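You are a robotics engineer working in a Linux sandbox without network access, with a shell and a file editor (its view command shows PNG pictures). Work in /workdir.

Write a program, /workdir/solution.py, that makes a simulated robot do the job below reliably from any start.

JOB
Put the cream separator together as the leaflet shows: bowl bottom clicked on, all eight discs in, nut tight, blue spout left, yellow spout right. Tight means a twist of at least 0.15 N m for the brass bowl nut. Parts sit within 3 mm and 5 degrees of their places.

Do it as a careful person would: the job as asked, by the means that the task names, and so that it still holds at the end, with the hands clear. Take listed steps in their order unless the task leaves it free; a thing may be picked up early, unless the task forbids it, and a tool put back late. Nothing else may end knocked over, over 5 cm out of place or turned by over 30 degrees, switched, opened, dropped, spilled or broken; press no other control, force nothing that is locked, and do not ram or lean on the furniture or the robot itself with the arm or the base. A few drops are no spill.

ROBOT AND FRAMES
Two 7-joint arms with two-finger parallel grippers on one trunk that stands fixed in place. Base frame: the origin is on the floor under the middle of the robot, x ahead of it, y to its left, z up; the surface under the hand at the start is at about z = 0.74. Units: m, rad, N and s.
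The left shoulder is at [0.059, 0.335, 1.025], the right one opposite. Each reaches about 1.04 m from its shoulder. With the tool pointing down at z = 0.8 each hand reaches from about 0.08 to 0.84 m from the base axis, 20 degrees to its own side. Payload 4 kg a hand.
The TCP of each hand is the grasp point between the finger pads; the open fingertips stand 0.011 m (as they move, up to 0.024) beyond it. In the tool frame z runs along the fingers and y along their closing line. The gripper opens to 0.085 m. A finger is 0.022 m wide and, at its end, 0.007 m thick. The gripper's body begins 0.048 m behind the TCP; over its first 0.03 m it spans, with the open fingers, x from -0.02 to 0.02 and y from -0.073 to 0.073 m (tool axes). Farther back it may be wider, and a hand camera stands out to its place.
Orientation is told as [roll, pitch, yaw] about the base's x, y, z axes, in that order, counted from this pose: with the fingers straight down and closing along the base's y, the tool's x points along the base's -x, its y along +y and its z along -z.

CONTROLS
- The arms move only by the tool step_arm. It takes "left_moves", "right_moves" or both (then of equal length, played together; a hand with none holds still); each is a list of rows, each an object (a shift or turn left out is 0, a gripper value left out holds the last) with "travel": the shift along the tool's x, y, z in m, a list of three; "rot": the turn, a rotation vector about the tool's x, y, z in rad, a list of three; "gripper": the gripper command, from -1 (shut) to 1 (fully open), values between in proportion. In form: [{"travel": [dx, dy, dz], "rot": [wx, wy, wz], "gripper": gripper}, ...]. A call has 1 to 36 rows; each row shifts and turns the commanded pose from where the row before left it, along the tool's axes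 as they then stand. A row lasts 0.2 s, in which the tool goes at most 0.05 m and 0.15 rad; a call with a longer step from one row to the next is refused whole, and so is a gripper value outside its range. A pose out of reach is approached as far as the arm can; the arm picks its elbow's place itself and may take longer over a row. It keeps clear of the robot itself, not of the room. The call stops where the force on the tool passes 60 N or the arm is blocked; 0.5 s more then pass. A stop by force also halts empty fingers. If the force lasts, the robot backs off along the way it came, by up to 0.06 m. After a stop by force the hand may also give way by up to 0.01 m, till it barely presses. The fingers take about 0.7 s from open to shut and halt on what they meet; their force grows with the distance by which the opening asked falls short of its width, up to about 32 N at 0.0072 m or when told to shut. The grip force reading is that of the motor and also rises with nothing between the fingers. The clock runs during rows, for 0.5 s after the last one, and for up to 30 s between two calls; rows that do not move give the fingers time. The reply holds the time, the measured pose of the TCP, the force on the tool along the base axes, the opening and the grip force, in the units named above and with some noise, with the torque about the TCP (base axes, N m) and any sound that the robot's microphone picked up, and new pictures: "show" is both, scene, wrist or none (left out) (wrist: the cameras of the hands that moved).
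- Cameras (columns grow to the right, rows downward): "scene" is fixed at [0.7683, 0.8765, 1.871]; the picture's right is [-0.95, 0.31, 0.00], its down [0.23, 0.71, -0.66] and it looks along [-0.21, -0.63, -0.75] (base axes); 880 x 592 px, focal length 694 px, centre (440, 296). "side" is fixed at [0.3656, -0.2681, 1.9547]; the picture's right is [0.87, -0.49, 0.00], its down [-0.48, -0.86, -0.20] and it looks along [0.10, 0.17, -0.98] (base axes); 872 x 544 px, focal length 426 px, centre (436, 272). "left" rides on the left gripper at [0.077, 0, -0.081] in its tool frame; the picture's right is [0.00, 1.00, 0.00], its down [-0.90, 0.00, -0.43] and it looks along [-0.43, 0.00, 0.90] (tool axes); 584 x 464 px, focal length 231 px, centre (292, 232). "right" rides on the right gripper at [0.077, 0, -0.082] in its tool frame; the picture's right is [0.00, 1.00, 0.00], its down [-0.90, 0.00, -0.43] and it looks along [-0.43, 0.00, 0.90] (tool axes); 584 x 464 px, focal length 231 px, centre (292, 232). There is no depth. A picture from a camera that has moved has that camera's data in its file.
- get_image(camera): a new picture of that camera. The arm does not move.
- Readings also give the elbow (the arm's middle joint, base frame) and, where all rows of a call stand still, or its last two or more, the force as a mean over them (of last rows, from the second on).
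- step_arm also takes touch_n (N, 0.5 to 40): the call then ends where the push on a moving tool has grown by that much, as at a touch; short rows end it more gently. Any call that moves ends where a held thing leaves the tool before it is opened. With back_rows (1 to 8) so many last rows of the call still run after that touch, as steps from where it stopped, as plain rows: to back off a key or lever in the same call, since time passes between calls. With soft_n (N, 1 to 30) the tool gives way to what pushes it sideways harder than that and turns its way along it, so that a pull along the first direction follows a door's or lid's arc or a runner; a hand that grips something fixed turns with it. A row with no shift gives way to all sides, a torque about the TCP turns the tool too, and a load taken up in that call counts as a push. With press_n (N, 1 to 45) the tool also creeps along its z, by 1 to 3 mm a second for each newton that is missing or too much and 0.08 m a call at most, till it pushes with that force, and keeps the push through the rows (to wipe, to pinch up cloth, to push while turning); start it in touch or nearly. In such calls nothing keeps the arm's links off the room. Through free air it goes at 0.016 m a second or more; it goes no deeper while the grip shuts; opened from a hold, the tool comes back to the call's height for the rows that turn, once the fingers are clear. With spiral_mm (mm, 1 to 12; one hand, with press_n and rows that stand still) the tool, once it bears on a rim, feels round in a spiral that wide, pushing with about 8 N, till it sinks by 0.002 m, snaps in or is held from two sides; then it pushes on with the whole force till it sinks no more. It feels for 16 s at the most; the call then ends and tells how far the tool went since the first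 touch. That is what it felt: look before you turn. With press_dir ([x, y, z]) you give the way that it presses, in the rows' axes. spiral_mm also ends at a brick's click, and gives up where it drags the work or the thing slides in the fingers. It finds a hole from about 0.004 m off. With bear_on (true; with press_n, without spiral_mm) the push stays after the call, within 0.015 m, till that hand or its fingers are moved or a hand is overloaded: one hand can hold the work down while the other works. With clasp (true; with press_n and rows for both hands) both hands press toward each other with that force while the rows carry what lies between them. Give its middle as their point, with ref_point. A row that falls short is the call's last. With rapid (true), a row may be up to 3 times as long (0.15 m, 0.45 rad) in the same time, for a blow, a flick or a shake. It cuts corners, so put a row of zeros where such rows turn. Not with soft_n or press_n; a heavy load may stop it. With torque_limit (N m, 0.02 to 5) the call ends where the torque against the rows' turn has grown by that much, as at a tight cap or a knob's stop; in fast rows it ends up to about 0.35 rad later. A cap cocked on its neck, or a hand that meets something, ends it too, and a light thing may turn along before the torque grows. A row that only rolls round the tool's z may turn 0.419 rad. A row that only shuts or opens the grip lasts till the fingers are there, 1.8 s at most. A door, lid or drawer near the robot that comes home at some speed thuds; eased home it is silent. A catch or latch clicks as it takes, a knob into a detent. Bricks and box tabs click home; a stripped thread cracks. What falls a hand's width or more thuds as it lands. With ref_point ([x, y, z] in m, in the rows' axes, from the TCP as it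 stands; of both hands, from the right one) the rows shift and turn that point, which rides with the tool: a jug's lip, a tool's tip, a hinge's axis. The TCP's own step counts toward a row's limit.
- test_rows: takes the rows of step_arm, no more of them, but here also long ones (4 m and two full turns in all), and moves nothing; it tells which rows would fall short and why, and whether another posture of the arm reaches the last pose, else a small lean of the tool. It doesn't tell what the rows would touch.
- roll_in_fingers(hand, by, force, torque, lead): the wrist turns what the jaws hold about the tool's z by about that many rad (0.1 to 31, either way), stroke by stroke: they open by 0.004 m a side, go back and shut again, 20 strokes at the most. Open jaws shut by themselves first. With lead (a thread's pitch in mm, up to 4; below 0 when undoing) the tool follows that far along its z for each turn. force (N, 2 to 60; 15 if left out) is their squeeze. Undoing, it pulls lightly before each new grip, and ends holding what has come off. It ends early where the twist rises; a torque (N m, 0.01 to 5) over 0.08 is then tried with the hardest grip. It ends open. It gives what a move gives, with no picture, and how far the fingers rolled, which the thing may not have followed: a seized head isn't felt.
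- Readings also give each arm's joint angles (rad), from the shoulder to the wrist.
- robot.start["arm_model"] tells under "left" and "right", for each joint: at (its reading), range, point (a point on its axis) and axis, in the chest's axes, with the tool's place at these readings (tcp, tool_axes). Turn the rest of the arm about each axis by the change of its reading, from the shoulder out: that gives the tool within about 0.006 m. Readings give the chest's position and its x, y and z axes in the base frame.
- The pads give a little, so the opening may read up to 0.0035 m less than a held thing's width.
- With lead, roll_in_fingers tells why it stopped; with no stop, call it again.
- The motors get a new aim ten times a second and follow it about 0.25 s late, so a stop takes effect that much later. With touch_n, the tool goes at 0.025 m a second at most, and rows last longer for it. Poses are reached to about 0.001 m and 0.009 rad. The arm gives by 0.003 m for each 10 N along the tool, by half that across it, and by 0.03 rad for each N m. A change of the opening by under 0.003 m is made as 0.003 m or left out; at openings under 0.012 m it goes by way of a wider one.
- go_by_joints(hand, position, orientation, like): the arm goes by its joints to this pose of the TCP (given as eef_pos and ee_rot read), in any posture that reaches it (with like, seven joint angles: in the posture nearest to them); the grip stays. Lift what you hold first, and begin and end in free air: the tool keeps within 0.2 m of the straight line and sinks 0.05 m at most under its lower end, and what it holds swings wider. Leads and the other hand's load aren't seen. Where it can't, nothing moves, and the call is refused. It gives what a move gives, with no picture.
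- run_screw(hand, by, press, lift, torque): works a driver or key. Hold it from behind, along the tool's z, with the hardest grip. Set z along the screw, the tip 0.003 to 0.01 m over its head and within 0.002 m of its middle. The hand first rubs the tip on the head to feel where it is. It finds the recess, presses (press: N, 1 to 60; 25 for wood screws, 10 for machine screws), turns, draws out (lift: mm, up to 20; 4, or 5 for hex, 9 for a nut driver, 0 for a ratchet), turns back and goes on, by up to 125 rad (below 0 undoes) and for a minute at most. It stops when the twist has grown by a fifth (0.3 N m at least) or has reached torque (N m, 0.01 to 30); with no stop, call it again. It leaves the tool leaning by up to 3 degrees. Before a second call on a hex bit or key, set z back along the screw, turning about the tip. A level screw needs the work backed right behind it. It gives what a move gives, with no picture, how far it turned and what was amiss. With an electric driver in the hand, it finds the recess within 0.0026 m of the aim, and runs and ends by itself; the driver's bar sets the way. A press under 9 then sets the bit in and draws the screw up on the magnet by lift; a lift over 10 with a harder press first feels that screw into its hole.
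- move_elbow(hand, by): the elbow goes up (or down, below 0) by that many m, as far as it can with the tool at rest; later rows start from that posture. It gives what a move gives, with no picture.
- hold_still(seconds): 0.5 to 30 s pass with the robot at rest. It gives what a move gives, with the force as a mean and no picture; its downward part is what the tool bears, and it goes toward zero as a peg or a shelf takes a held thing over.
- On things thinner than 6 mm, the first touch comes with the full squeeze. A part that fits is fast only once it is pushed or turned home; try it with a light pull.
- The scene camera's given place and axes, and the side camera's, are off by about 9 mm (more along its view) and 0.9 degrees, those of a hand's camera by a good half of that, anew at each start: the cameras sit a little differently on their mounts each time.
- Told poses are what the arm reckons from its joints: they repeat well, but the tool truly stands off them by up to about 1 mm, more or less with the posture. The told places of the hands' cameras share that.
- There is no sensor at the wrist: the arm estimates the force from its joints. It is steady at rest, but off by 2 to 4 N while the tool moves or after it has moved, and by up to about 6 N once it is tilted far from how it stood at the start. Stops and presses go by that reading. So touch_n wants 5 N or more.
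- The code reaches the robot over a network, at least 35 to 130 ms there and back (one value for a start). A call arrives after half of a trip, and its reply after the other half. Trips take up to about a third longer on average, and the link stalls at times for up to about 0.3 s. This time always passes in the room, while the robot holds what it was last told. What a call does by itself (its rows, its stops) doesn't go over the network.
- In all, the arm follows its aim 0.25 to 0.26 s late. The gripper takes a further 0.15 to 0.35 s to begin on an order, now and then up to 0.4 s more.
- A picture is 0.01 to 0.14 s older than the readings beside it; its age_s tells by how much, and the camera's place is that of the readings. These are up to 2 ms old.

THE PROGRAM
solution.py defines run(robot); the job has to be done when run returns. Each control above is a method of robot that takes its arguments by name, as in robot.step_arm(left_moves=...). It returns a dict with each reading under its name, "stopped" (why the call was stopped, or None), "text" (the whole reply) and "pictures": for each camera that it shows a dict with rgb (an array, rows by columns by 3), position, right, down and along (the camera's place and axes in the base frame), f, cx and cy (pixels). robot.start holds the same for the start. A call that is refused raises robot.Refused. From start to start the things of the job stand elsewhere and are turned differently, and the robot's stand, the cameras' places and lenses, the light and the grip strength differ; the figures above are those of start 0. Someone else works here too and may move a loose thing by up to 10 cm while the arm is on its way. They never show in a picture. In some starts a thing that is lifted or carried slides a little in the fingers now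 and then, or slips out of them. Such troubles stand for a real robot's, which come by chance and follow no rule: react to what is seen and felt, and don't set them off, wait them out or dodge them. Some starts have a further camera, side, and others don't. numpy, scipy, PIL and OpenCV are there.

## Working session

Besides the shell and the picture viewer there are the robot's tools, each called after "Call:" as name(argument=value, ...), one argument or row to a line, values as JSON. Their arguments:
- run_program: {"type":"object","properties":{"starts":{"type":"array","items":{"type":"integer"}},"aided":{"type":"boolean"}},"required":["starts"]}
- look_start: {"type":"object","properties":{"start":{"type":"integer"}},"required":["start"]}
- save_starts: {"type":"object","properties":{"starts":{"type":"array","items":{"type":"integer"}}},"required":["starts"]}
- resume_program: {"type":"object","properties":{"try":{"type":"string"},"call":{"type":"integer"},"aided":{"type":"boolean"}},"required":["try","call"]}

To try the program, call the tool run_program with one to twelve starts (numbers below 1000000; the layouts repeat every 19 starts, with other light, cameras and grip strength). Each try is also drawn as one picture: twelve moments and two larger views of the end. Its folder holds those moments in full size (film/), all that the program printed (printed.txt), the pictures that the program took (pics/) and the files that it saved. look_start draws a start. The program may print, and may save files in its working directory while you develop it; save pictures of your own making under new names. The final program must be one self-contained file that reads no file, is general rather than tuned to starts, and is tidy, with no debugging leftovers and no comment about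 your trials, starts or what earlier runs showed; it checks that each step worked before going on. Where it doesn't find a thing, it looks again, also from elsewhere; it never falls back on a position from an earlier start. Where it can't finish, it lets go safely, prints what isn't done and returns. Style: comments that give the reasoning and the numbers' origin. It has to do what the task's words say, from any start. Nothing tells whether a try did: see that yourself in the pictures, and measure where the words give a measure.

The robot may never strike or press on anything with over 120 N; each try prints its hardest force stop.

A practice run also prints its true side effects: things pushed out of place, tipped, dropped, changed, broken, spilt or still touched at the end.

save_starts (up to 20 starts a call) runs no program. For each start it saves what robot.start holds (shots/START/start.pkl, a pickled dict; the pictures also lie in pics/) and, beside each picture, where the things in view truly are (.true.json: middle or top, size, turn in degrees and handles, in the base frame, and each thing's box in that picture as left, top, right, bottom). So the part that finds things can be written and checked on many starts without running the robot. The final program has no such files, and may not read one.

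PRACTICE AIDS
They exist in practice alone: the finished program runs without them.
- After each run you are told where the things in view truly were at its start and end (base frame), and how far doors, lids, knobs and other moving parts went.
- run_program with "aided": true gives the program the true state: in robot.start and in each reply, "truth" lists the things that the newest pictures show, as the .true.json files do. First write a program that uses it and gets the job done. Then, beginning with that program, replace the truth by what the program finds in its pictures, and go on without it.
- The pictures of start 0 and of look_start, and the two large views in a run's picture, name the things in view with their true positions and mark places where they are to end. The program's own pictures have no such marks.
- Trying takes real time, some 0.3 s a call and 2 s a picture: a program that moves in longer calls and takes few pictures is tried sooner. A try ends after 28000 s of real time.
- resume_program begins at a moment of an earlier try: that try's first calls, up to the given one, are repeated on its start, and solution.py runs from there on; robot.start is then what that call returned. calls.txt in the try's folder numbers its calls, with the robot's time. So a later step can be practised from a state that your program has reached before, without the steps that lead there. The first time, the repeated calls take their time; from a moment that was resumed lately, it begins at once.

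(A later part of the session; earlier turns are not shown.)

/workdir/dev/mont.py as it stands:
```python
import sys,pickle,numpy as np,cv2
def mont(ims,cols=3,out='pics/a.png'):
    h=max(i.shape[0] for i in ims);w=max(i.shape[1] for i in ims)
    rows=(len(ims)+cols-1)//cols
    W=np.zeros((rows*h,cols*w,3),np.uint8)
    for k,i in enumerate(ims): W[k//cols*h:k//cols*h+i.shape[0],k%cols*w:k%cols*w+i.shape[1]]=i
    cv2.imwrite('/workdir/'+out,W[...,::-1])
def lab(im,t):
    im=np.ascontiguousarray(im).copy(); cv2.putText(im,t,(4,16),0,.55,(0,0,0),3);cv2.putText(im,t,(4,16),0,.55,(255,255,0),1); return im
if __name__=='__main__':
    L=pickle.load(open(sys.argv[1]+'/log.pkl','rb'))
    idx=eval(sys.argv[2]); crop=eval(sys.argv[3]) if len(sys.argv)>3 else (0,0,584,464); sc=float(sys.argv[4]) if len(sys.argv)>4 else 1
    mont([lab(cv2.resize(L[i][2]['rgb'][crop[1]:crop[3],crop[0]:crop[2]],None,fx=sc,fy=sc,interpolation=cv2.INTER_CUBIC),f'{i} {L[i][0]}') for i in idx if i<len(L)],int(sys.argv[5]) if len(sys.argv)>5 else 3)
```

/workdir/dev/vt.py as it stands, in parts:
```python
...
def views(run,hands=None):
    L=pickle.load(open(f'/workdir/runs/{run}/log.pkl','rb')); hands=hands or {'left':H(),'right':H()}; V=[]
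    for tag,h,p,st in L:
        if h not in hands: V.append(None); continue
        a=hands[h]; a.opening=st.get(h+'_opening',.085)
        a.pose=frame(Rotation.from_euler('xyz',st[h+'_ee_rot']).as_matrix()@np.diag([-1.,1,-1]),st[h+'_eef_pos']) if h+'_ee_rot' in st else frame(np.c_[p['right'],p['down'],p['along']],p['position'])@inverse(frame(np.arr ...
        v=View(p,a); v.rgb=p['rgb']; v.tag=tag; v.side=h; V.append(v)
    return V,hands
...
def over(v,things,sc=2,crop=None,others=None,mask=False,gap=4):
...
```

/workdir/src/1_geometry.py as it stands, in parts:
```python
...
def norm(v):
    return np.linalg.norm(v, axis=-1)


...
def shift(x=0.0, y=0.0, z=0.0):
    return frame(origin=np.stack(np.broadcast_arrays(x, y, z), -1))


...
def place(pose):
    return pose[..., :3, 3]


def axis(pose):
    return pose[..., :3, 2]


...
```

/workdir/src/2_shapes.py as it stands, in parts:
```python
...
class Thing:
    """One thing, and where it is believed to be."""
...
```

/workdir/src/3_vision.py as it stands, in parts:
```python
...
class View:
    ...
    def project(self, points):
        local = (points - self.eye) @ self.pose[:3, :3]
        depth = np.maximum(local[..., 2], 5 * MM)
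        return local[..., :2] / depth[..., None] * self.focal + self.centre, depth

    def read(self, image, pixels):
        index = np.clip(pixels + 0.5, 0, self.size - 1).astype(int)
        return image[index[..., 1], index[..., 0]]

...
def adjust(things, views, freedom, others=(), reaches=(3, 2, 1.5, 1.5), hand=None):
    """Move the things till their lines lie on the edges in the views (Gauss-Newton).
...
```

```bash
cd /workdir && cat src/3_vision.py && cat dev/vt.py
```

```text
# ---------------------------------------------------------------------------------------------
# Seeing
# ---------------------------------------------------------------------------------------------

def finger_reach(opening):
    """How far the fingertips stand beyond the TCP. They swing on links 57 mm long."""
    return (24.3 - 57.15) * MM + np.sqrt((57.15 * MM) ** 2 - (opening / 2 - 5 * MM) ** 2)


def finger_pieces(opening):
    """The corners of the convex pieces of the gripper, in the tool's frame."""
    gap, tip = opening / 2 / MM, finger_reach(opening) / MM
    sections = [(11.5, [(gap, tip), (gap + 8, tip), (gap + 13, tip - 38), (gap, tip - 38)]),
                (14, [(gap + 7, tip - 22), (gap + 14, tip - 22), (gap + 34, tip - 46),
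                      (gap + 32, tip - 56), (gap + 2, tip - 46)]),
                (20, [(gap + 1, tip - 42), (gap + 13, tip - 38), (20, -58), (5, -58)]),
                (14, [(gap + 36, tip - 46), (gap + 26, tip - 42), (30, -62), (45, -72)]),
                (25, [(0, -48), (25, -48), (38, -70), (0, -70)])]
    return [np.array([(x, side * y, z) for x in (-half, half) for y, z in section]) * MM
            for half, section in sections for side in (-1, 1)]


class View:
    """A picture of a hand's camera, made ready for finding things."""

    def __init__(self, picture, hand):
        self.hand, self.tool = hand, hand.pose
        axes = np.c_[picture["right"], picture["down"], picture["along"]]
        self.told = frame(Rotation.from_matrix(axes).as_matrix(), picture["position"])
        self.focal = picture["f"]
        self.centre = np.array([picture["cx"], picture["cy"]]) - 0.5  # counted in pixels' middles
        self.size = np.array(picture["rgb"].shape[1::-1])

        self.image = cv2.GaussianBlur(picture["rgb"].astype(np.float32), (0, 0), 0.7)
        slopes = [cv2.Sobel(self.image, cv2.CV_32F, *way, scale=1 / 8) for way in ((1, 0), (0, 1))]
        gradient = slopes[0] + 1j * slopes[1]
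        # The doubled angle of each edge, with a length near 1 where it is distinct.
        self.sharp = ((gradient ** 2).sum(2) / ((abs(gradient) ** 2).sum(2) + 6 ** 2)).astype(np.complex64)
        pair = cv2.GaussianBlur(self.sharp.view(np.float32).reshape(*self.sharp.shape, 2), (0, 0), 2)
        self.soft = pair.view(np.complex64)[..., 0]

        covered = np.zeros(self.sharp.shape, np.uint8)
        for piece in finger_pieces(hand.opening):
            pixels, _ = self.project(moved(self.tool, piece))
            cv2.fillConvexPoly(covered, cv2.convexHull(pixels.round().astype(np.int32)), 1)
        self.free = cv2.dilate(covered, np.ones((7, 7))) == 0
        self.free[[0, 1, -2, -1]] = self.free[:, [0, 1, -2, -1]] = False

    @property
    def pose(self):
        return self.told @ self.hand.mount

    @property
    def eye(self):
        return place(self.pose)

    def project(self, points):
        local = (points - self.eye) @ self.pose[:3, :3]
        depth = np.maximum(local[..., 2], 5 * MM)
        return local[..., :2] / depth[..., None] * self.focal + self.centre, depth

    def read(self, image, pixels):
        index = np.clip(pixels + 0.5, 0, self.size - 1).astype(int)
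        return image[index[..., 1], index[..., 0]]

    def lines(self, thing, others=(), gap=4):
        """The thing's visible lines, a point every so many pixels: (points, normals in the picture)."""
        eye = self.eye
        points, directions = thing.lines(eye, gap * norm(thing.middle - eye) / self.focal)
        keep = self.read(self.free, self.project(points)[0])
        for each in (thing, *others):
            keep[keep] = ~each.hides(points[keep], eye)
        points, directions = points[keep], directions[keep]
        along = unit(self.project(points + 0.1 * MM * directions)[0] - self.project(points)[0])
        return points, along[:, ::-1] * [1, -1]

    def agreement(self, pixels, normals, soft=False):
        """For each point, 1 on a distinct edge that runs its way, -1 across one, 0 on none."""
        doubled = np.conj((normals @ [1, 1j]) ** 2).astype(np.complex64)
        return (self.read(self.soft if soft else self.sharp, pixels) * doubled).real

    def slide(self, points, normals, reach):
        """As edges(), but all points move as one: no line can then be taken for its neighbour."""
        slides = lattice(spread(reach, 1), spread(reach, 1))
        scores = self.agreement(self.project(points)[0] + slides[:, None], normals).mean(1)
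        return normals @ slides[scores.argmax()], np.full(len(points), float(scores.max() > 0.3))

    def edges(self, points, normals, reach):
        """How far along each normal (pixels) the nearest distinct edge lies, and its weight."""
        steps = spread(reach + 1, 0.25)
        pixels = (self.project(points)[0][:, None] + steps[:, None] * normals[:, None]).astype(np.float32)
        samples = cv2.remap(self.image, pixels, None, cv2.INTER_CUBIC)
        slope, steps = norm(samples[:, 4:] - samples[:, :-4]), steps[3:-3]
        before, here, after = slope[:, :-2], slope[:, 1:-1], slope[:, 2:]
        merit = (here >= before) * (here > after) * here / (here + 20) * np.exp(-(steps / reach) ** 2)
        best = np.arange(len(points)), merit.argmax(1)
        bend = np.minimum(before[best] - 2 * here[best] + after[best], -1e-6)
        offset = steps[best[1]] + np.clip(0.125 * (before[best] - after[best]) / bend, -0.25, 0.25)
        return offset, (merit[best] > 0) * here[best] ** 2 / (here[best] ** 2 + 15 ** 2)


def adjust(things, views, freedom, others=(), reaches=(3, 2, 1.5, 1.5), hand=None):
    """Move the things till their lines lie on the edges in the views (Gauss-Newton).

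    freedom says how far a thing may be off, along and about x, y and z. With a hand, the mount
    of its camera is found too.
    """
    spreads = np.r_[np.tile(freedom, len(things)), [4 * MM] * 3, [0.6 * DEG] * 3] + 1e-9
    if hand is None:
        spreads[-6:] = 1e-9
    total = np.zeros(len(spreads))
    for reach in reaches:
        matrix, vector = np.diag(spreads ** -2), -total / spreads ** 2
        for (number, thing), view in product(enumerate(things), views):
            points, normals = view.lines(thing, [o for o in others if o is not thing])
            if len(points) < 8:
                continue
            offsets, weights = (view.slide if reach > 3 else view.edges)(points, normals, reach)
            weights = weights / (1 + (offsets / (0.35 * reach)) ** 2)
            pixels, depths = view.project(points)
            axes = view.pose[:3, :3]
            sway = (normals * (pixels - view.centre)).sum(1)
            slopes = np.c_[normals * view.focal, -sway] / depths[:, None] @ axes.T
            rows = np.c_[slopes, np.cross(points - place(thing.pose), slopes),
                         -slopes @ axes, -np.cross(points - view.eye, slopes) @ axes]
            index = np.r_[6 * number:6 * number + 6, -6:0]
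            matrix[np.ix_(index, index)] += rows.T @ (rows * weights[:, None])
            vector[index] += rows.T @ (weights * offsets)
        step = spreads * np.linalg.solve(matrix * np.outer(spreads, spreads), vector * spreads)
        total += step
        for thing, own in zip(things, step.reshape(-1, 6)):
            thing.pose = nudged(thing.pose, own)
        if hand is not None:
            hand.mount = hand.mount @ nudged(np.eye(4), step[-6:])


import sys,pickle,glob,time,numpy as np
sys.path.insert(0,'/workdir/dev')
from mont import mont,lab
for f in sorted(glob.glob('/workdir/src/[1-3]_*.py')): exec(compile(open(f).read(),f,'exec'))
np.set_printoptions(precision=4,suppress=True,linewidth=200)
class H:
    def __init__(s): s.mount=np.eye(4)
def views(run,hands=None):
    L=pickle.load(open(f'/workdir/runs/{run}/log.pkl','rb')); hands=hands or {'left':H(),'right':H()}; V=[]
    for tag,h,p,st in L:
        if h not in hands: V.append(None); continue
        a=hands[h]; a.opening=st.get(h+'_opening',.085)
        a.pose=frame(Rotation.from_euler('xyz',st[h+'_ee_rot']).as_matrix()@np.diag([-1.,1,-1]),st[h+'_eef_pos']) if h+'_ee_rot' in st else frame(np.c_[p['right'],p['down'],p['along']],p['position'])@inverse(frame(np.array([[0,1,0],[-.9026,0,-.4305],[-.4305,0,.9026]]).T,[.077,0,-.081]))
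        v=View(p,a); v.rgb=p['rgb']; v.tag=tag; v.side=h; V.append(v)
    return V,hands
def cal6():
    D,O=pickle.load(open('/workdir/dev/cal6b.pkl','rb')); hs={}
    for h in D: hs[h]=H(); hs[h].mount=nudged(np.eye(4),D[h][:6])
    return hs
def over(v,things,sc=2,crop=None,others=None,mask=False,gap=4):
    im=v.rgb.copy()
    if mask: im[~v.free]=(im[~v.free]*.6+[0,80,0]).astype(np.uint8)
    im=cv2.resize(im,None,fx=sc,fy=sc,interpolation=cv2.INTER_CUBIC)
    for t in things:
        P,n=v.lines(t,[o for o in (others or things) if o is not t],gap)
        for x,y in ((v.project(P)[0]+.5)*sc-.5).round().astype(int): im[max(y-(sc>2),0):y+1,max(x-(sc>2),0):x+1]=(255,0,255)
    if crop is not None: im=im[int(max(crop[1],0)*sc):int(crop[3]*sc),int(max(crop[0],0)*sc):int(crop[2]*sc)]
    return im
def zoom(v,t,size=420,others=None,k=1.05):
    u,d=v.project(t.middle); r=t.kind.bound*v.focal/d*k; sc=size/(2*r)
    return over(v,[t],sc,(u[0]-r,u[1]-r,u[0]+r,u[1]+r),others)[:size,:size]
NAMES={'red rubber ring':RING,'separator disc':DISC,'white top disc':TOP_DISC,'separator bowl hood':HOOD,'blue skim spout':BLUE,'yellow cream spout':YELLOW,'white float chamber':CHAMBER,'red float':FLOAT,'steel milk tank':TANK}
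def truth(run):
    out=[]
    for t in pickle.load(open(f'/workdir/runs/{run}/truth.pkl','rb')):
        k=NAMES.get(t['name'])
        if k is None: continue
        y=(t['yaw']+180*(k is BLUE))*DEG
        out.append(Thing(k,shift(*t['centre'][:2],.74)@spin(y)@shift(-.0275*k.keyed)))
    return out
```

```bash
cd /workdir && cat dev/lib1.py
```

```text
import numpy as np, pickle, time
from scipy.spatial.transform import Rotation
UP = np.array([0., 0., 1.])
POINT_DOWN = np.diag([-1., 1., -1.])
def turn(v): return Rotation.from_rotvec(np.asarray(v, float)).as_matrix()
def rotvec(R): return Rotation.from_matrix(R).as_rotvec()
def unit(v): return v / np.maximum(np.linalg.norm(v, axis=-1, keepdims=True), 1e-12)
def wrap(a): return (a + np.pi) % (2 * np.pi) - np.pi
def swing(a, b):
    n = np.cross(a, b); return unit(n) * np.arctan2(np.linalg.norm(n), a @ b)
def hand_axes(spin, lean=0.): return turn(UP * spin) @ turn([0, -lean, 0]) @ POINT_DOWN
def split(R):
    tilt = swing(-UP, R[:, 2]); M = turn(-tilt) @ R @ POINT_DOWN
    return tilt, np.arctan2(M[1, 0], M[0, 0])
def rz(a):
    c, s, o = np.cos(a), np.sin(a), np.zeros_like(a); return np.stack([c, -s, o, s, c, o, o, o, o + 1], -1).reshape(*np.shape(a), 3, 3)
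def ry(a):
    c, s, o = np.cos(a), np.sin(a), np.zeros_like(a); return np.stack([c, o, s, o, o + 1, o, -s, o, c], -1).reshape(*np.shape(a), 3, 3)
class Arm:
    def __init__(s, rig, side):
        s.rig, s.side = rig, side
        s.shoulder = np.array([0.06, 0.332 if side == 'left' else -0.332, 1.0248])
        s.signs = np.array([-1, 1, 1, 1, 1, 1, 1] if side == 'left' else [1, 1, -1, 1, -1, 1, -1])
        s.aim_p, s.aim_R = s.p, s.R
    def read(s, k): return np.array(s.rig.state[f'{s.side}_{k}'])
    p = property(lambda s: s.read('eef_pos'))
    R = property(lambda s: Rotation.from_euler('xyz', s.read('ee_rot')).as_matrix() @ POINT_DOWN)
    def joints(s, p, R, swivel=0.):
        L1, L2, L3 = .4208, .3143, .3095
        d = p - L3 * R[..., 2] - s.shoulder; n = np.linalg.norm(d, axis=-1, keepdims=True); e = d / n
        n = np.minimum(n, L1 + L2 - 1e-4)
        a = (L1 ** 2 - L2 ** 2 + n ** 2) / (2 * n); u = unit(UP - e * e[..., 2:]); v = np.cross(e, u)
        E = a * e + np.sqrt(np.maximum(L1 ** 2 - a ** 2, 0)) * (np.cos(swivel) * u + np.sin(swivel) * v)
        sg = np.where((E[..., :2] * e[..., :2]).sum(-1) < 0, -1, 1)
        t1 = np.arctan2(sg * E[..., 1], sg * E[..., 0]); t2 = sg * np.arccos(E[..., 2] / L1)
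        A = rz(t1) @ ry(t2); f = np.einsum('...ji,...j->...i', A, n * e - E) / L2
        t3 = np.arctan2(f[..., 1], f[..., 0]); t4 = np.arccos(np.clip(f[..., 2], -1, 1))
        M = np.swapaxes(A @ rz(t3) @ ry(t4), -1, -2) @ R * [-1, -1, 1]
        t5 = np.arctan2(M[..., 1, 2], M[..., 0, 2]); t6 = np.arccos(np.clip(M[..., 2, 2], -1, 1)); t7 = np.arctan2(M[..., 2, 1], -M[..., 2, 0])
        return np.stack([t1, t2, t3, t4, t5, t6, t7], -1) * s.signs
    def bearing(s, p, R):
        w = p - .3095 * R[:, 2] - s.shoulder; return np.arctan2(w[1], w[0])
    def path(s, goals, speed=1.):
        p, R = s.aim_p, s.aim_R
        tilt, spin = split(R)
        u = np.pi - s.signs[6] * s.read('joint angles')[6]
        spin = s.bearing(p, R) + u + wrap(spin - s.bearing(p, R) - u)
        out = []
        for p1, R1 in goals:
            p1 = np.array(p1, float); tilt1, spin1 = split(R1)
            b = s.bearing(p1, R1); far = b + (spin1 - b) % (2 * np.pi); near = spin + wrap(spin1 - spin)
            spin1 = near if abs(near - spin) < .3 else far
            n = max(1, int(np.ceil(max(np.linalg.norm(p1 - p) / .045, (np.linalg.norm(tilt1 - tilt) + abs(spin1 - spin)) / .14) / speed)))
            for f in np.arange(1, n + 1) / n:
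                out.append((p + f * (p1 - p), turn(tilt + f * (tilt1 - tilt)) @ hand_axes(spin + f * (spin1 - spin))))
            p, tilt, spin = p1, tilt1, spin1
        return out
    def rows(s, poses):
        p, R = s.aim_p, s.aim_R; rows = []
        for p1, R1 in poses:
            rows.append({'travel': (R.T @ (p1 - p)).tolist(), 'rot': rotvec(R.T @ R1).tolist()}); p, R = p1, R1
        return rows
    def send(s, rows, **kw):
        r = s.rig.robot.step_arm(**{s.side + '_moves': rows}, **kw); s.rig.state = r
        for row in rows:
            s.aim_p = s.aim_p + s.aim_R @ row.get('travel', [0, 0, 0]); s.aim_R = s.aim_R @ turn(row.get('rot', [0, 0, 0]))
        if r['stopped'] or 'press_n' in kw or 'soft_n' in kw or np.linalg.norm(s.aim_p - s.p) > .004: s.aim_p, s.aim_R = s.p, s.R
        if (r['stopped'] and 'as was asked' not in r['stopped']) or 'out of reach' in r['text']: print('  !!', r['stopped'], [l for l in r['text'].split('\n') if 'reach' in l])
        return r
    def go(s, *goals, speed=1., width=None, **kw):
        rows = s.rows(s.path(goals, speed))
        if width is not None: rows[0]['gripper'] = float(np.clip(width / .0425 - 1, -1, 1))
        for i in range(0, len(rows), 36):
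            r = s.send(rows[i:i + 36], **kw)
            if r['stopped']: break
        return r
    def by(s, d, **kw): return s.go((s.aim_p + d, s.aim_R), **kw)
    def grip(s, width): return s.send([{'gripper': float(np.clip(width / .0425 - 1, -1, 1))}])
    def jump(s, p, R, swivel=0.):
        r = s.rig.robot.go_by_joints(hand=s.side, position=list(map(float, p)), orientation=Rotation.from_matrix(R @ POINT_DOWN).as_euler('xyz').tolist(), like=s.joints(np.array(p, float), R, swivel).tolist())
        s.rig.state = r; s.aim_p, s.aim_R = np.array(p, float), R; return r
    def say(s, tag=''):
        l = s.rig.state; h = s.side
        extra = [x.replace("the force on the tool changed by as much as was asked; the commanded pose now lies on the row's line, as far along as the tool got","TOUCH").replace("; the commanded pose is now the measured one","") for x in l["text"].split("\n") if not x.startswith(('left_', 'right_', 'chest', 't:', 'truth')) and 'joints allow' not in x]
        print(tag, 't', l.get('t'), l[h + '_eef_pos'], l[h + '_ee_rot'], 'F', l[h + '_wrist_force'], 'M', l[h + '_moment'], 'op', l[h + '_opening'], l[h + '_finger_force'], [e[:250] for e in extra])
    def shot(s, tag=''):
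        r = s.rig.robot.get_image(camera=s.side)
        s.rig.log.append((tag, s.side, r['pictures'][s.side], {k: v for k, v in s.rig.state.items() if k not in ('pictures', 'truth')})); s.rig.dump()
class Rig:
    def __init__(s, robot):
        s.robot, s.state, s.log = robot, robot.start, []
        if 'left_eef_pos' not in s.state: s.state = robot.hold_still(seconds=.5)
        s.left, s.right = Arm(s, 'left'), Arm(s, 'right')
    def dump(s): pickle.dump(s.log, open('log.pkl', 'wb'))
def ext(w): return .0243 - (.05715 - np.sqrt(.05715 ** 2 - (w / 2 - .005) ** 2))
def look_pose(target, dist, elev, az):
    elev, az = np.radians(elev), np.radians(az)
    al = np.array([np.cos(elev) * np.cos(az), np.cos(elev) * np.sin(az), -np.sin(elev)])
    R = hand_axes(az, np.radians(64.5) - elev)
    return np.asarray(target) - dist * al - R @ [0.077, 0, -0.081], R
```

View /workdir/start0/pics/000_scene.png

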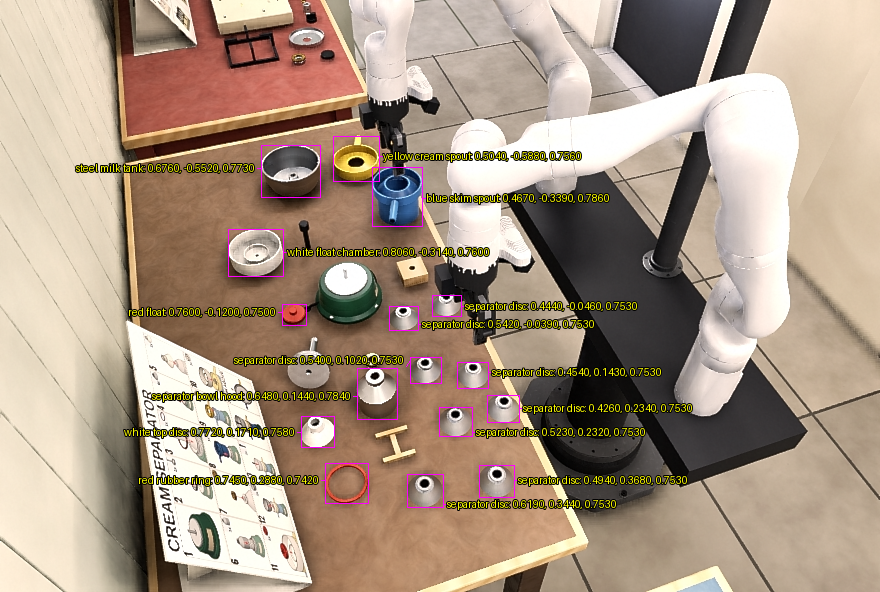

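```bash
cd /workdir && cat dev/t12.py && cat dev/t11.py && cat dev/mont.py && sed -n '/^def run/,$p' solution.py && ls runs/008_start19 shots/0 shots/0/pics
```

```text
from vt import *
S={}
for s in range(19,29):
    V,hs=views(f'008_start{s}'); T=truth(f'008_start{s}')
    if s==25: T+=[Thing(BASE,shift(.488,-.031,.74)),Thing(BOTTOM,shift(.58,.1285,.74)),Thing(NUT,shift(.4775,.089,.74)),Thing(PLUG,shift(.2716,.0198,.74)),Thing(STAND,shift(.338,-.05,.74)),Thing(REST,shift(.493,.345,.74)@spin(90*DEG))]
    for h in hs:
        vs=[v for v in V[1:] if v.side==h]; t0=time.time()
        adjust([t for t in T if t.kind in (DISC,CHAMBER,BLUE,YELLOW,TANK)],vs,[.0005,.0005,0,0,0,.0],reaches=(12,5,2,1.5),hand=hs[h]); print(s,h,place(hs[h].mount)*1000,rotation_vector(hs[h].mount)/DEG,round(time.time()-t0,1))
        for v in vs[1:4]:
            L=np.log(v.image+6); F=np.dstack([L[...,0]-L[...,1],L[...,2]-L[...,1],np.log(v.image.mean(2)+6)])
            f=F[v.free]; m=(abs(f[:,0]-.22)<.1)&(abs(f[:,1]+.21)<.1); ref=np.median(f[m],0); F=F-ref+[.22,-.21,0]
            S.setdefault('table',[]).append((f[m]-ref+[.22,-.21,0])[::200])
            for t in T:
                X=moved(t.pose,t.kind.skin[::3]); X=X[~t.hides(X,v.eye)]; px=v.project(X)[0]; px=px[v.read(v.free,px)]
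                if len(px): S.setdefault(t.kind.name,[]).append(v.read(F,px))
    pickle.dump({h:hs[h].mount for h in hs},open(f'runs/008_start{s}/mount.pkl','wb'))
np.set_printoptions(precision=2)
for n in S: print(n.ljust(14),*np.percentile(np.concatenate(S[n]),[10,30,50,70,90],0).T)
from t9 import *
from scipy.optimize import minimize
def sc(t,vs):
    r=0
    for v in vs:
        X,N=v.lines(t,gap=1.5)
        if len(X): 
            px=v.project(X)[0].astype(np.float32); g=norm(cv2.remap(v.image,(px+.5*N).astype(np.float32)[None],None,cv2.INTER_LINEAR)-cv2.remap(v.image,(px-.5*N).astype(np.float32)[None],None,cv2.INTER_LINEAR))[0]
            r+=np.mean(g/(g+25))
    return r/len(vs)
def pipe2(a,b,r):
    run=np.subtract(b,a); return Turned([(0,0),(r,0),(r,norm(run)),(0,norm(run))],shift(a[0]*MM,0,a[1]*MM)@pitch(np.arctan2(*run)))
for n,x0 in (('blue',[78,108,58,8,0]),('yellow',[18,112,10,8,0])):
    vs=[v for v in V if v.tag==n]+[v for v in V6 if v.tag==n]
    def f(x): return -sc(Thing(Kind('p','',[pipe2((60,x[0]),(x[1],x[2]),x[3])]),T[n].pose@spin(x[4]*DEG)),vs)
    best=min((minimize(f,np.array(x0)+d,method='Powell',options=dict(xtol=.05,ftol=1e-3,maxfev=300,direc=np.eye(5)*2),bounds=[(x-k,x+k) for x,k in zip(x0,(10,10,14,3,4))]) for d in ([0,0,0,0,0],[0,0,8,0,0])),key=lambda r:r.fun)
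    print(n,best.x,best.fun,heading(T[n].pose)/DEG)
for n,prof in (('float',[(0,0),(24,0),(25,2),(25,8),(23,10),(8,11),(8,20),(0,21)]),('tank',[(52,0),(54.5,0),(54.5,6),(58,6),(68,34),(69.5,63),(71.5,63.5),(71.5,65.5),(68,65.5),(66.5,34),(56,9),(11.5,9),(11.5,27),(6.5,27),(6.5,9),(0,9),(0,6),(52,6)]),('plug',[(0,0),(4.5,0),(6,2),(6,61),(11,61),(11,78),(9.5,80),(0,80)])):
    T[n].kind=Kind(n,'',[Turned(prof)]); refine(n,[(V,T)],7)
mont([zoom(v,T[n],400,k=1.) for n in('float','tank') for v in V if v.tag==n][1:12:1][:10],5)
import sys,pickle,numpy as np,cv2
def mont(ims,cols=3,out='pics/a.png'):
    h=max(i.shape[0] for i in ims);w=max(i.shape[1] for i in ims)
    rows=(len(ims)+cols-1)//cols
    W=np.zeros((rows*h,cols*w,3),np.uint8)
    for k,i in enumerate(ims): W[k//cols*h:k//cols*h+i.shape[0],k%cols*w:k%cols*w+i.shape[1]]=i
    cv2.imwrite('/workdir/'+out,W[...,::-1])
def lab(im,t):
    im=np.ascontiguousarray(im).copy(); cv2.putText(im,t,(4,16),0,.55,(0,0,0),3);cv2.putText(im,t,(4,16),0,.55,(255,255,0),1); return im
if __name__=='__main__':
    L=pickle.load(open(sys.argv[1]+'/log.pkl','rb'))
    idx=eval(sys.argv[2]); crop=eval(sys.argv[3]) if len(sys.argv)>3 else (0,0,584,464); sc=float(sys.argv[4]) if len(sys.argv)>4 else 1
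    mont([lab(cv2.resize(L[i][2]['rgb'][crop[1]:crop[3],crop[0]:crop[2]],None,fx=sc,fy=sc,interpolation=cv2.INTER_CUBIC),f'{i} {L[i][0]}') for i in idx if i<len(L)],int(sys.argv[5]) if len(sys.argv)>5 else 3)
def run(robot):
    g = Rig(robot); L, R = g.left, g.right
    g.dump=lambda:0
    R.jump([.33,-.5,1.1],Rg); L.jump([.33,.5,1.1],Rg)
    S=[(L,'disc',.4045,.3735,.026,(120,240)),(L,'ring',.507,.478,.005,(150,260)),(L,'rest',.493,.345,.01,(130,240)),(L,'top',.577,.2355,.036,(60,300)),(L,'hood',.4925,.2345,.088,(100,200)),(L,'bottom',.58,.1281,.11,(90,290)),(L,'nut',.4771,.0888,.01,(70,200)),(L,'plug',.2716,.0198,.08,(90,180)),
       (R,'stand',.338,-.05,.026,(130,260)),(R,'base',.4882,-.031,.07,(120,250)),(R,'float',.674,-.0503,.021,(70,300)),(R,'chamber',.6137,-.2072,.04,(90,270)),(R,'tank',.587,-.447,.066,(100,240)),(R,'yellow',.3813,-.5276,.032,(130,270)),(R,'blue',.3739,-.2185,.092,(120,250))]
    last=L
    for A,n,x,y,h,azs in S:
        if A is not last: last.go((np.r_[last.p[:2],1.08],last.R),([.33,.5,1.1],Rg)); last=A
        big=.03*(n in('base','chamber','tank','yellow','blue'))
        for az in azs:
            for el,d in ((85,.17),(62,.19),(45,.22)):
                p,Q=look_pose([x,y,.74+h*.7],d+big,el,az)
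                if p[2]<.82: p=p+(.82-p[2])*UP
                if el==85: A.go((np.r_[A.p[:2],max(A.p[2],.95)],A.R),(np.r_[p[:2],max(p[2],.95)],Q))
                A.go((p,Q)); A.shot(n)
    Rig.dump(g)
runs/008_start19:
calls.txt
film
film.png
log.pkl
mount.pkl
pics
printed.txt
solution.py
truth.pkl

shots/0:
pics
start.pkl

shots/0/pics:
000_left.json
000_left.png
000_left.true.json
000_right.json
000_right.png
000_right.true.json
000_scene.json
000_scene.png
000_scene.true.json
000_side.json
000_side.png
000_side.true.json
```

```bash
cd /workdir/dev && cat > t13.py <<'E'
from vt import *
V,hs=views('008_start19')
for i,v in enumerate(V):
    if v: print(i,v.side,place(v.tool),axis(v.tool),v.eye)
mont([lab(over(V[i],[],1,mask=True),str(i)) for i in (2,3,4,11,12,13)],3)
E
python3 t13.py
```

```text
1 left [0.3298 0.42   1.0299] [ 0.1751  0.0019 -0.9845] [0.3913 0.4197 1.1232]
2 left [0.5495 0.4405 1.0501] [ 0.4077  0.1068 -0.9069] [0.5833 0.4501 1.1559]
3 left [0.5602 0.1806 1.0498] [ 0.408  -0.1091 -0.9064] [0.5944 0.1715 1.1558]
4 left [ 0.5004 -0.0198  1.0499] [ 0.2955 -0.1664 -0.9407] [ 0.539  -0.043   1.1525]
5 left [0.3302 0.1198 1.0302] [ 0.1747 -0.0291 -0.9842] [0.3906 0.1084 1.1239]
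6 left [0.4007 0.1991 0.91  ] [-0.078  -0.0426 -0.996 ] [0.3405 0.1639 0.9976]
7 left [0.4008 0.1992 0.9099] [ 0.0759 -0.1611 -0.984 ] [0.4267 0.1439 1.0035]
8 left [0.4008 0.199  0.9106] [ 0.1559  0.0776 -0.9847] [0.4567 0.2245 1.0041]
9 left [0.3999 0.1995 0.9099] [-0.0383  0.078  -0.9962] [0.3707 0.2626 0.9977]
10 right [ 0.3298 -0.4201  1.0302] [ 0.1722 -0.0062 -0.985 ] [ 0.3911 -0.4192  1.1214]
11 right [ 0.5494 -0.4402  1.0499] [ 0.408  -0.1089 -0.9064] [ 0.5837 -0.4495  1.1539]
12 right [ 0.5601 -0.1807  1.0507] [ 0.4102  0.1076 -0.9056] [ 0.5945 -0.172   1.1541]
13 right [0.4999 0.0188 1.0499] [ 0.3008  0.1667 -0.939 ] [0.5378 0.0412 1.1503]
14 right [ 0.3298 -0.1208  1.0305] [ 0.1713  0.0309 -0.9847] [ 0.3903 -0.1101  1.1216]
15 right [ 0.4006 -0.2     0.9104] [-0.0746  0.0445 -0.9962] [ 0.3408 -0.1662  0.9953]
16 right [ 0.4001 -0.2001  0.9103] [ 0.0737  0.1566 -0.9849] [ 0.4261 -0.145   1.0013]
17 right [ 0.4006 -0.2     0.9105] [ 0.1568 -0.0757 -0.9847] [ 0.4563 -0.2262  1.0016]
18 right [ 0.4004 -0.2003  0.91  ] [-0.0325 -0.0785 -0.9964] [ 0.3711 -0.2627  0.9951]
```

View /workdir/pics/a.png

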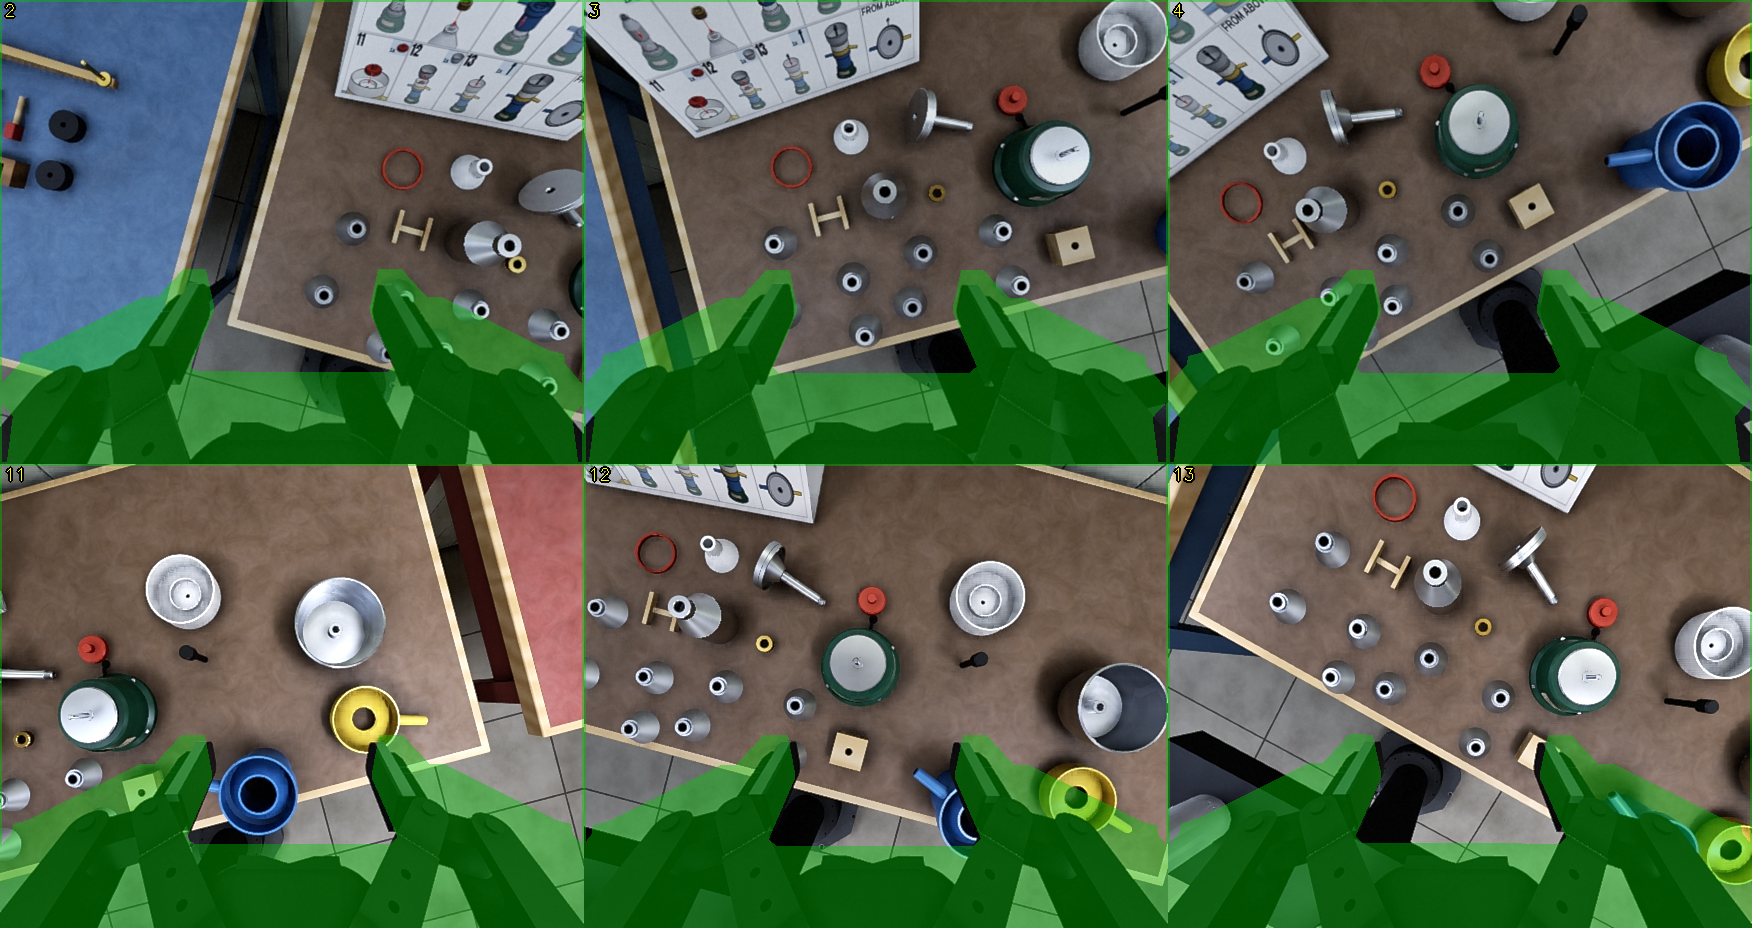

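```bash
cd /workdir/dev && cat > t14.py <<'E'
from vt import *
def ortho(vs,z,x0,x1,y0,y1,c):
    X,Y=np.meshgrid(np.arange(x1,x0,-c),np.arange(y1,y0,-c),indexing='ij'); P=np.dstack([X,Y,X*0+z]); out=np.zeros(X.shape+(3,),np.uint8); best=np.full(X.shape,9.)
    for v in vs:
        px,_=v.project(P); d=norm(P-v.eye); ok=v.read(v.free,px)&(d<best); im=cv2.remap(v.rgb,px.astype(np.float32),None,cv2.INTER_CUBIC); out[ok]=im[ok]; best[ok]=d[ok]
    return out
if __name__=='__main__':
  ims=[]
  for s in range(19,29):
    V,hs=views(f'008_start{s}'); M=pickle.load(open(f'/workdir/runs/008_start{s}/mount.pkl','rb'))
    for h in hs: hs[h].mount=M[h]
    im=ortho([V[i] for i in (1,2,3,4,5,10,11,12,13,14)],.74,.1,1.15,-.85,.85,.003)
    for x in np.arange(.2,1.15,.2): im[int((1.15-x)/.003),::4]=(0,255,255)
    for y in np.arange(-.8,.85,.2): im[::4,int((.85-y)/.003)]=(0,255,255)
    ims.append(lab(im,str(s-19)))
  mont(ims,3)
E
python3 t14.py
```

```text
(no output)
```

View /workdir/pics/a.png

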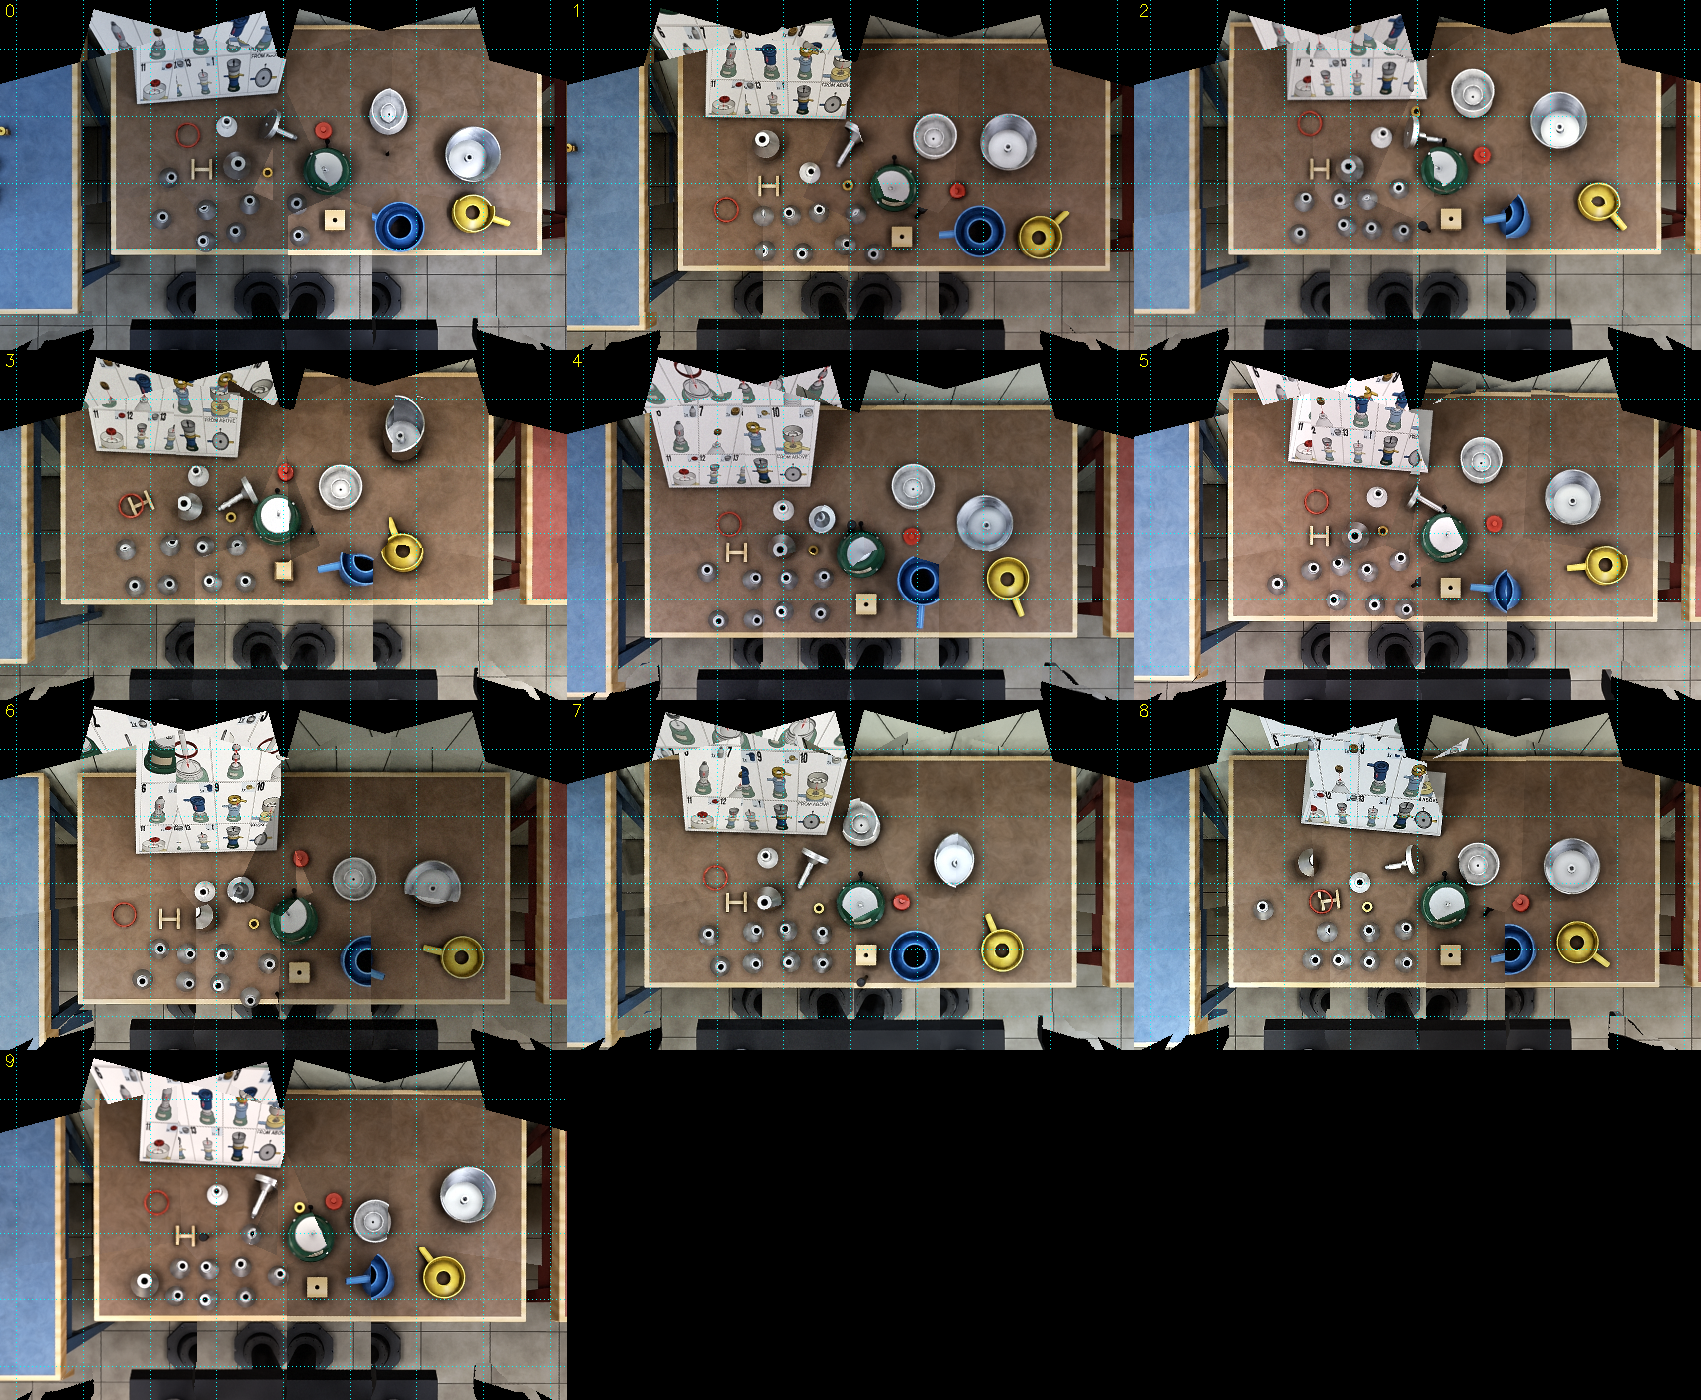

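```bash
cd /workdir/dev && cat > t15.py <<'E'
from t14 import *
B={19:(.638,-.132),20:(.585,-.135),21:(.637,-.085),22:(.64,.017),23:(.535,-.035),24:(.585,-.085),25:(.488,-.031),26:(.54,-.03),27:(.535,-.085),28:(.585,-.085)}
ims=[]
for s in range(19,29):
    V,hs=views(f'008_start{s}'); M=pickle.load(open(f'/workdir/runs/008_start{s}/mount.pkl','rb'))
    for h in hs: hs[h].mount=M[h]
    t=Thing(BASE,shift(*B[s],.74)); adjust([t],[V[i] for i in (3,4,12,13)],[.01,.01,0,0,0,0],reaches=(12,5,2,1.5)); x,y=place(t.pose)[:2]; print(s-19,x,y)
    v=min((V[i] for i in (3,4,12,13)),key=lambda v:norm(v.eye[:2]-[x+.05,y]))
    im=ortho([v],.755,x-.1,x+.14,y-.1,y+.1,.0006); im=(255*(im/255)**.6).astype(np.uint8); im[::4,167]=(0,255,255); ims.append(lab(im,str(s-19)))
mont(ims,5)
E
python3 t15.py
```

```text
0 0.6363136959298662 -0.13039749206718887
1 0.5872449634103556 -0.13051328067498047
2 0.6377696720373903 -0.08096588176530878
3 0.6372611173020442 0.01991010541550799
4 0.5377009772484956 -0.03032708359420739
5 0.586834956272337 -0.08039280273411575
6 0.48791362286016837 -0.02924831618385021
7 0.5372325845425019 -0.029670509977641188
8 0.5380158740087078 -0.08024088342520345
9 0.5874031108473273 -0.08066665771745091
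```

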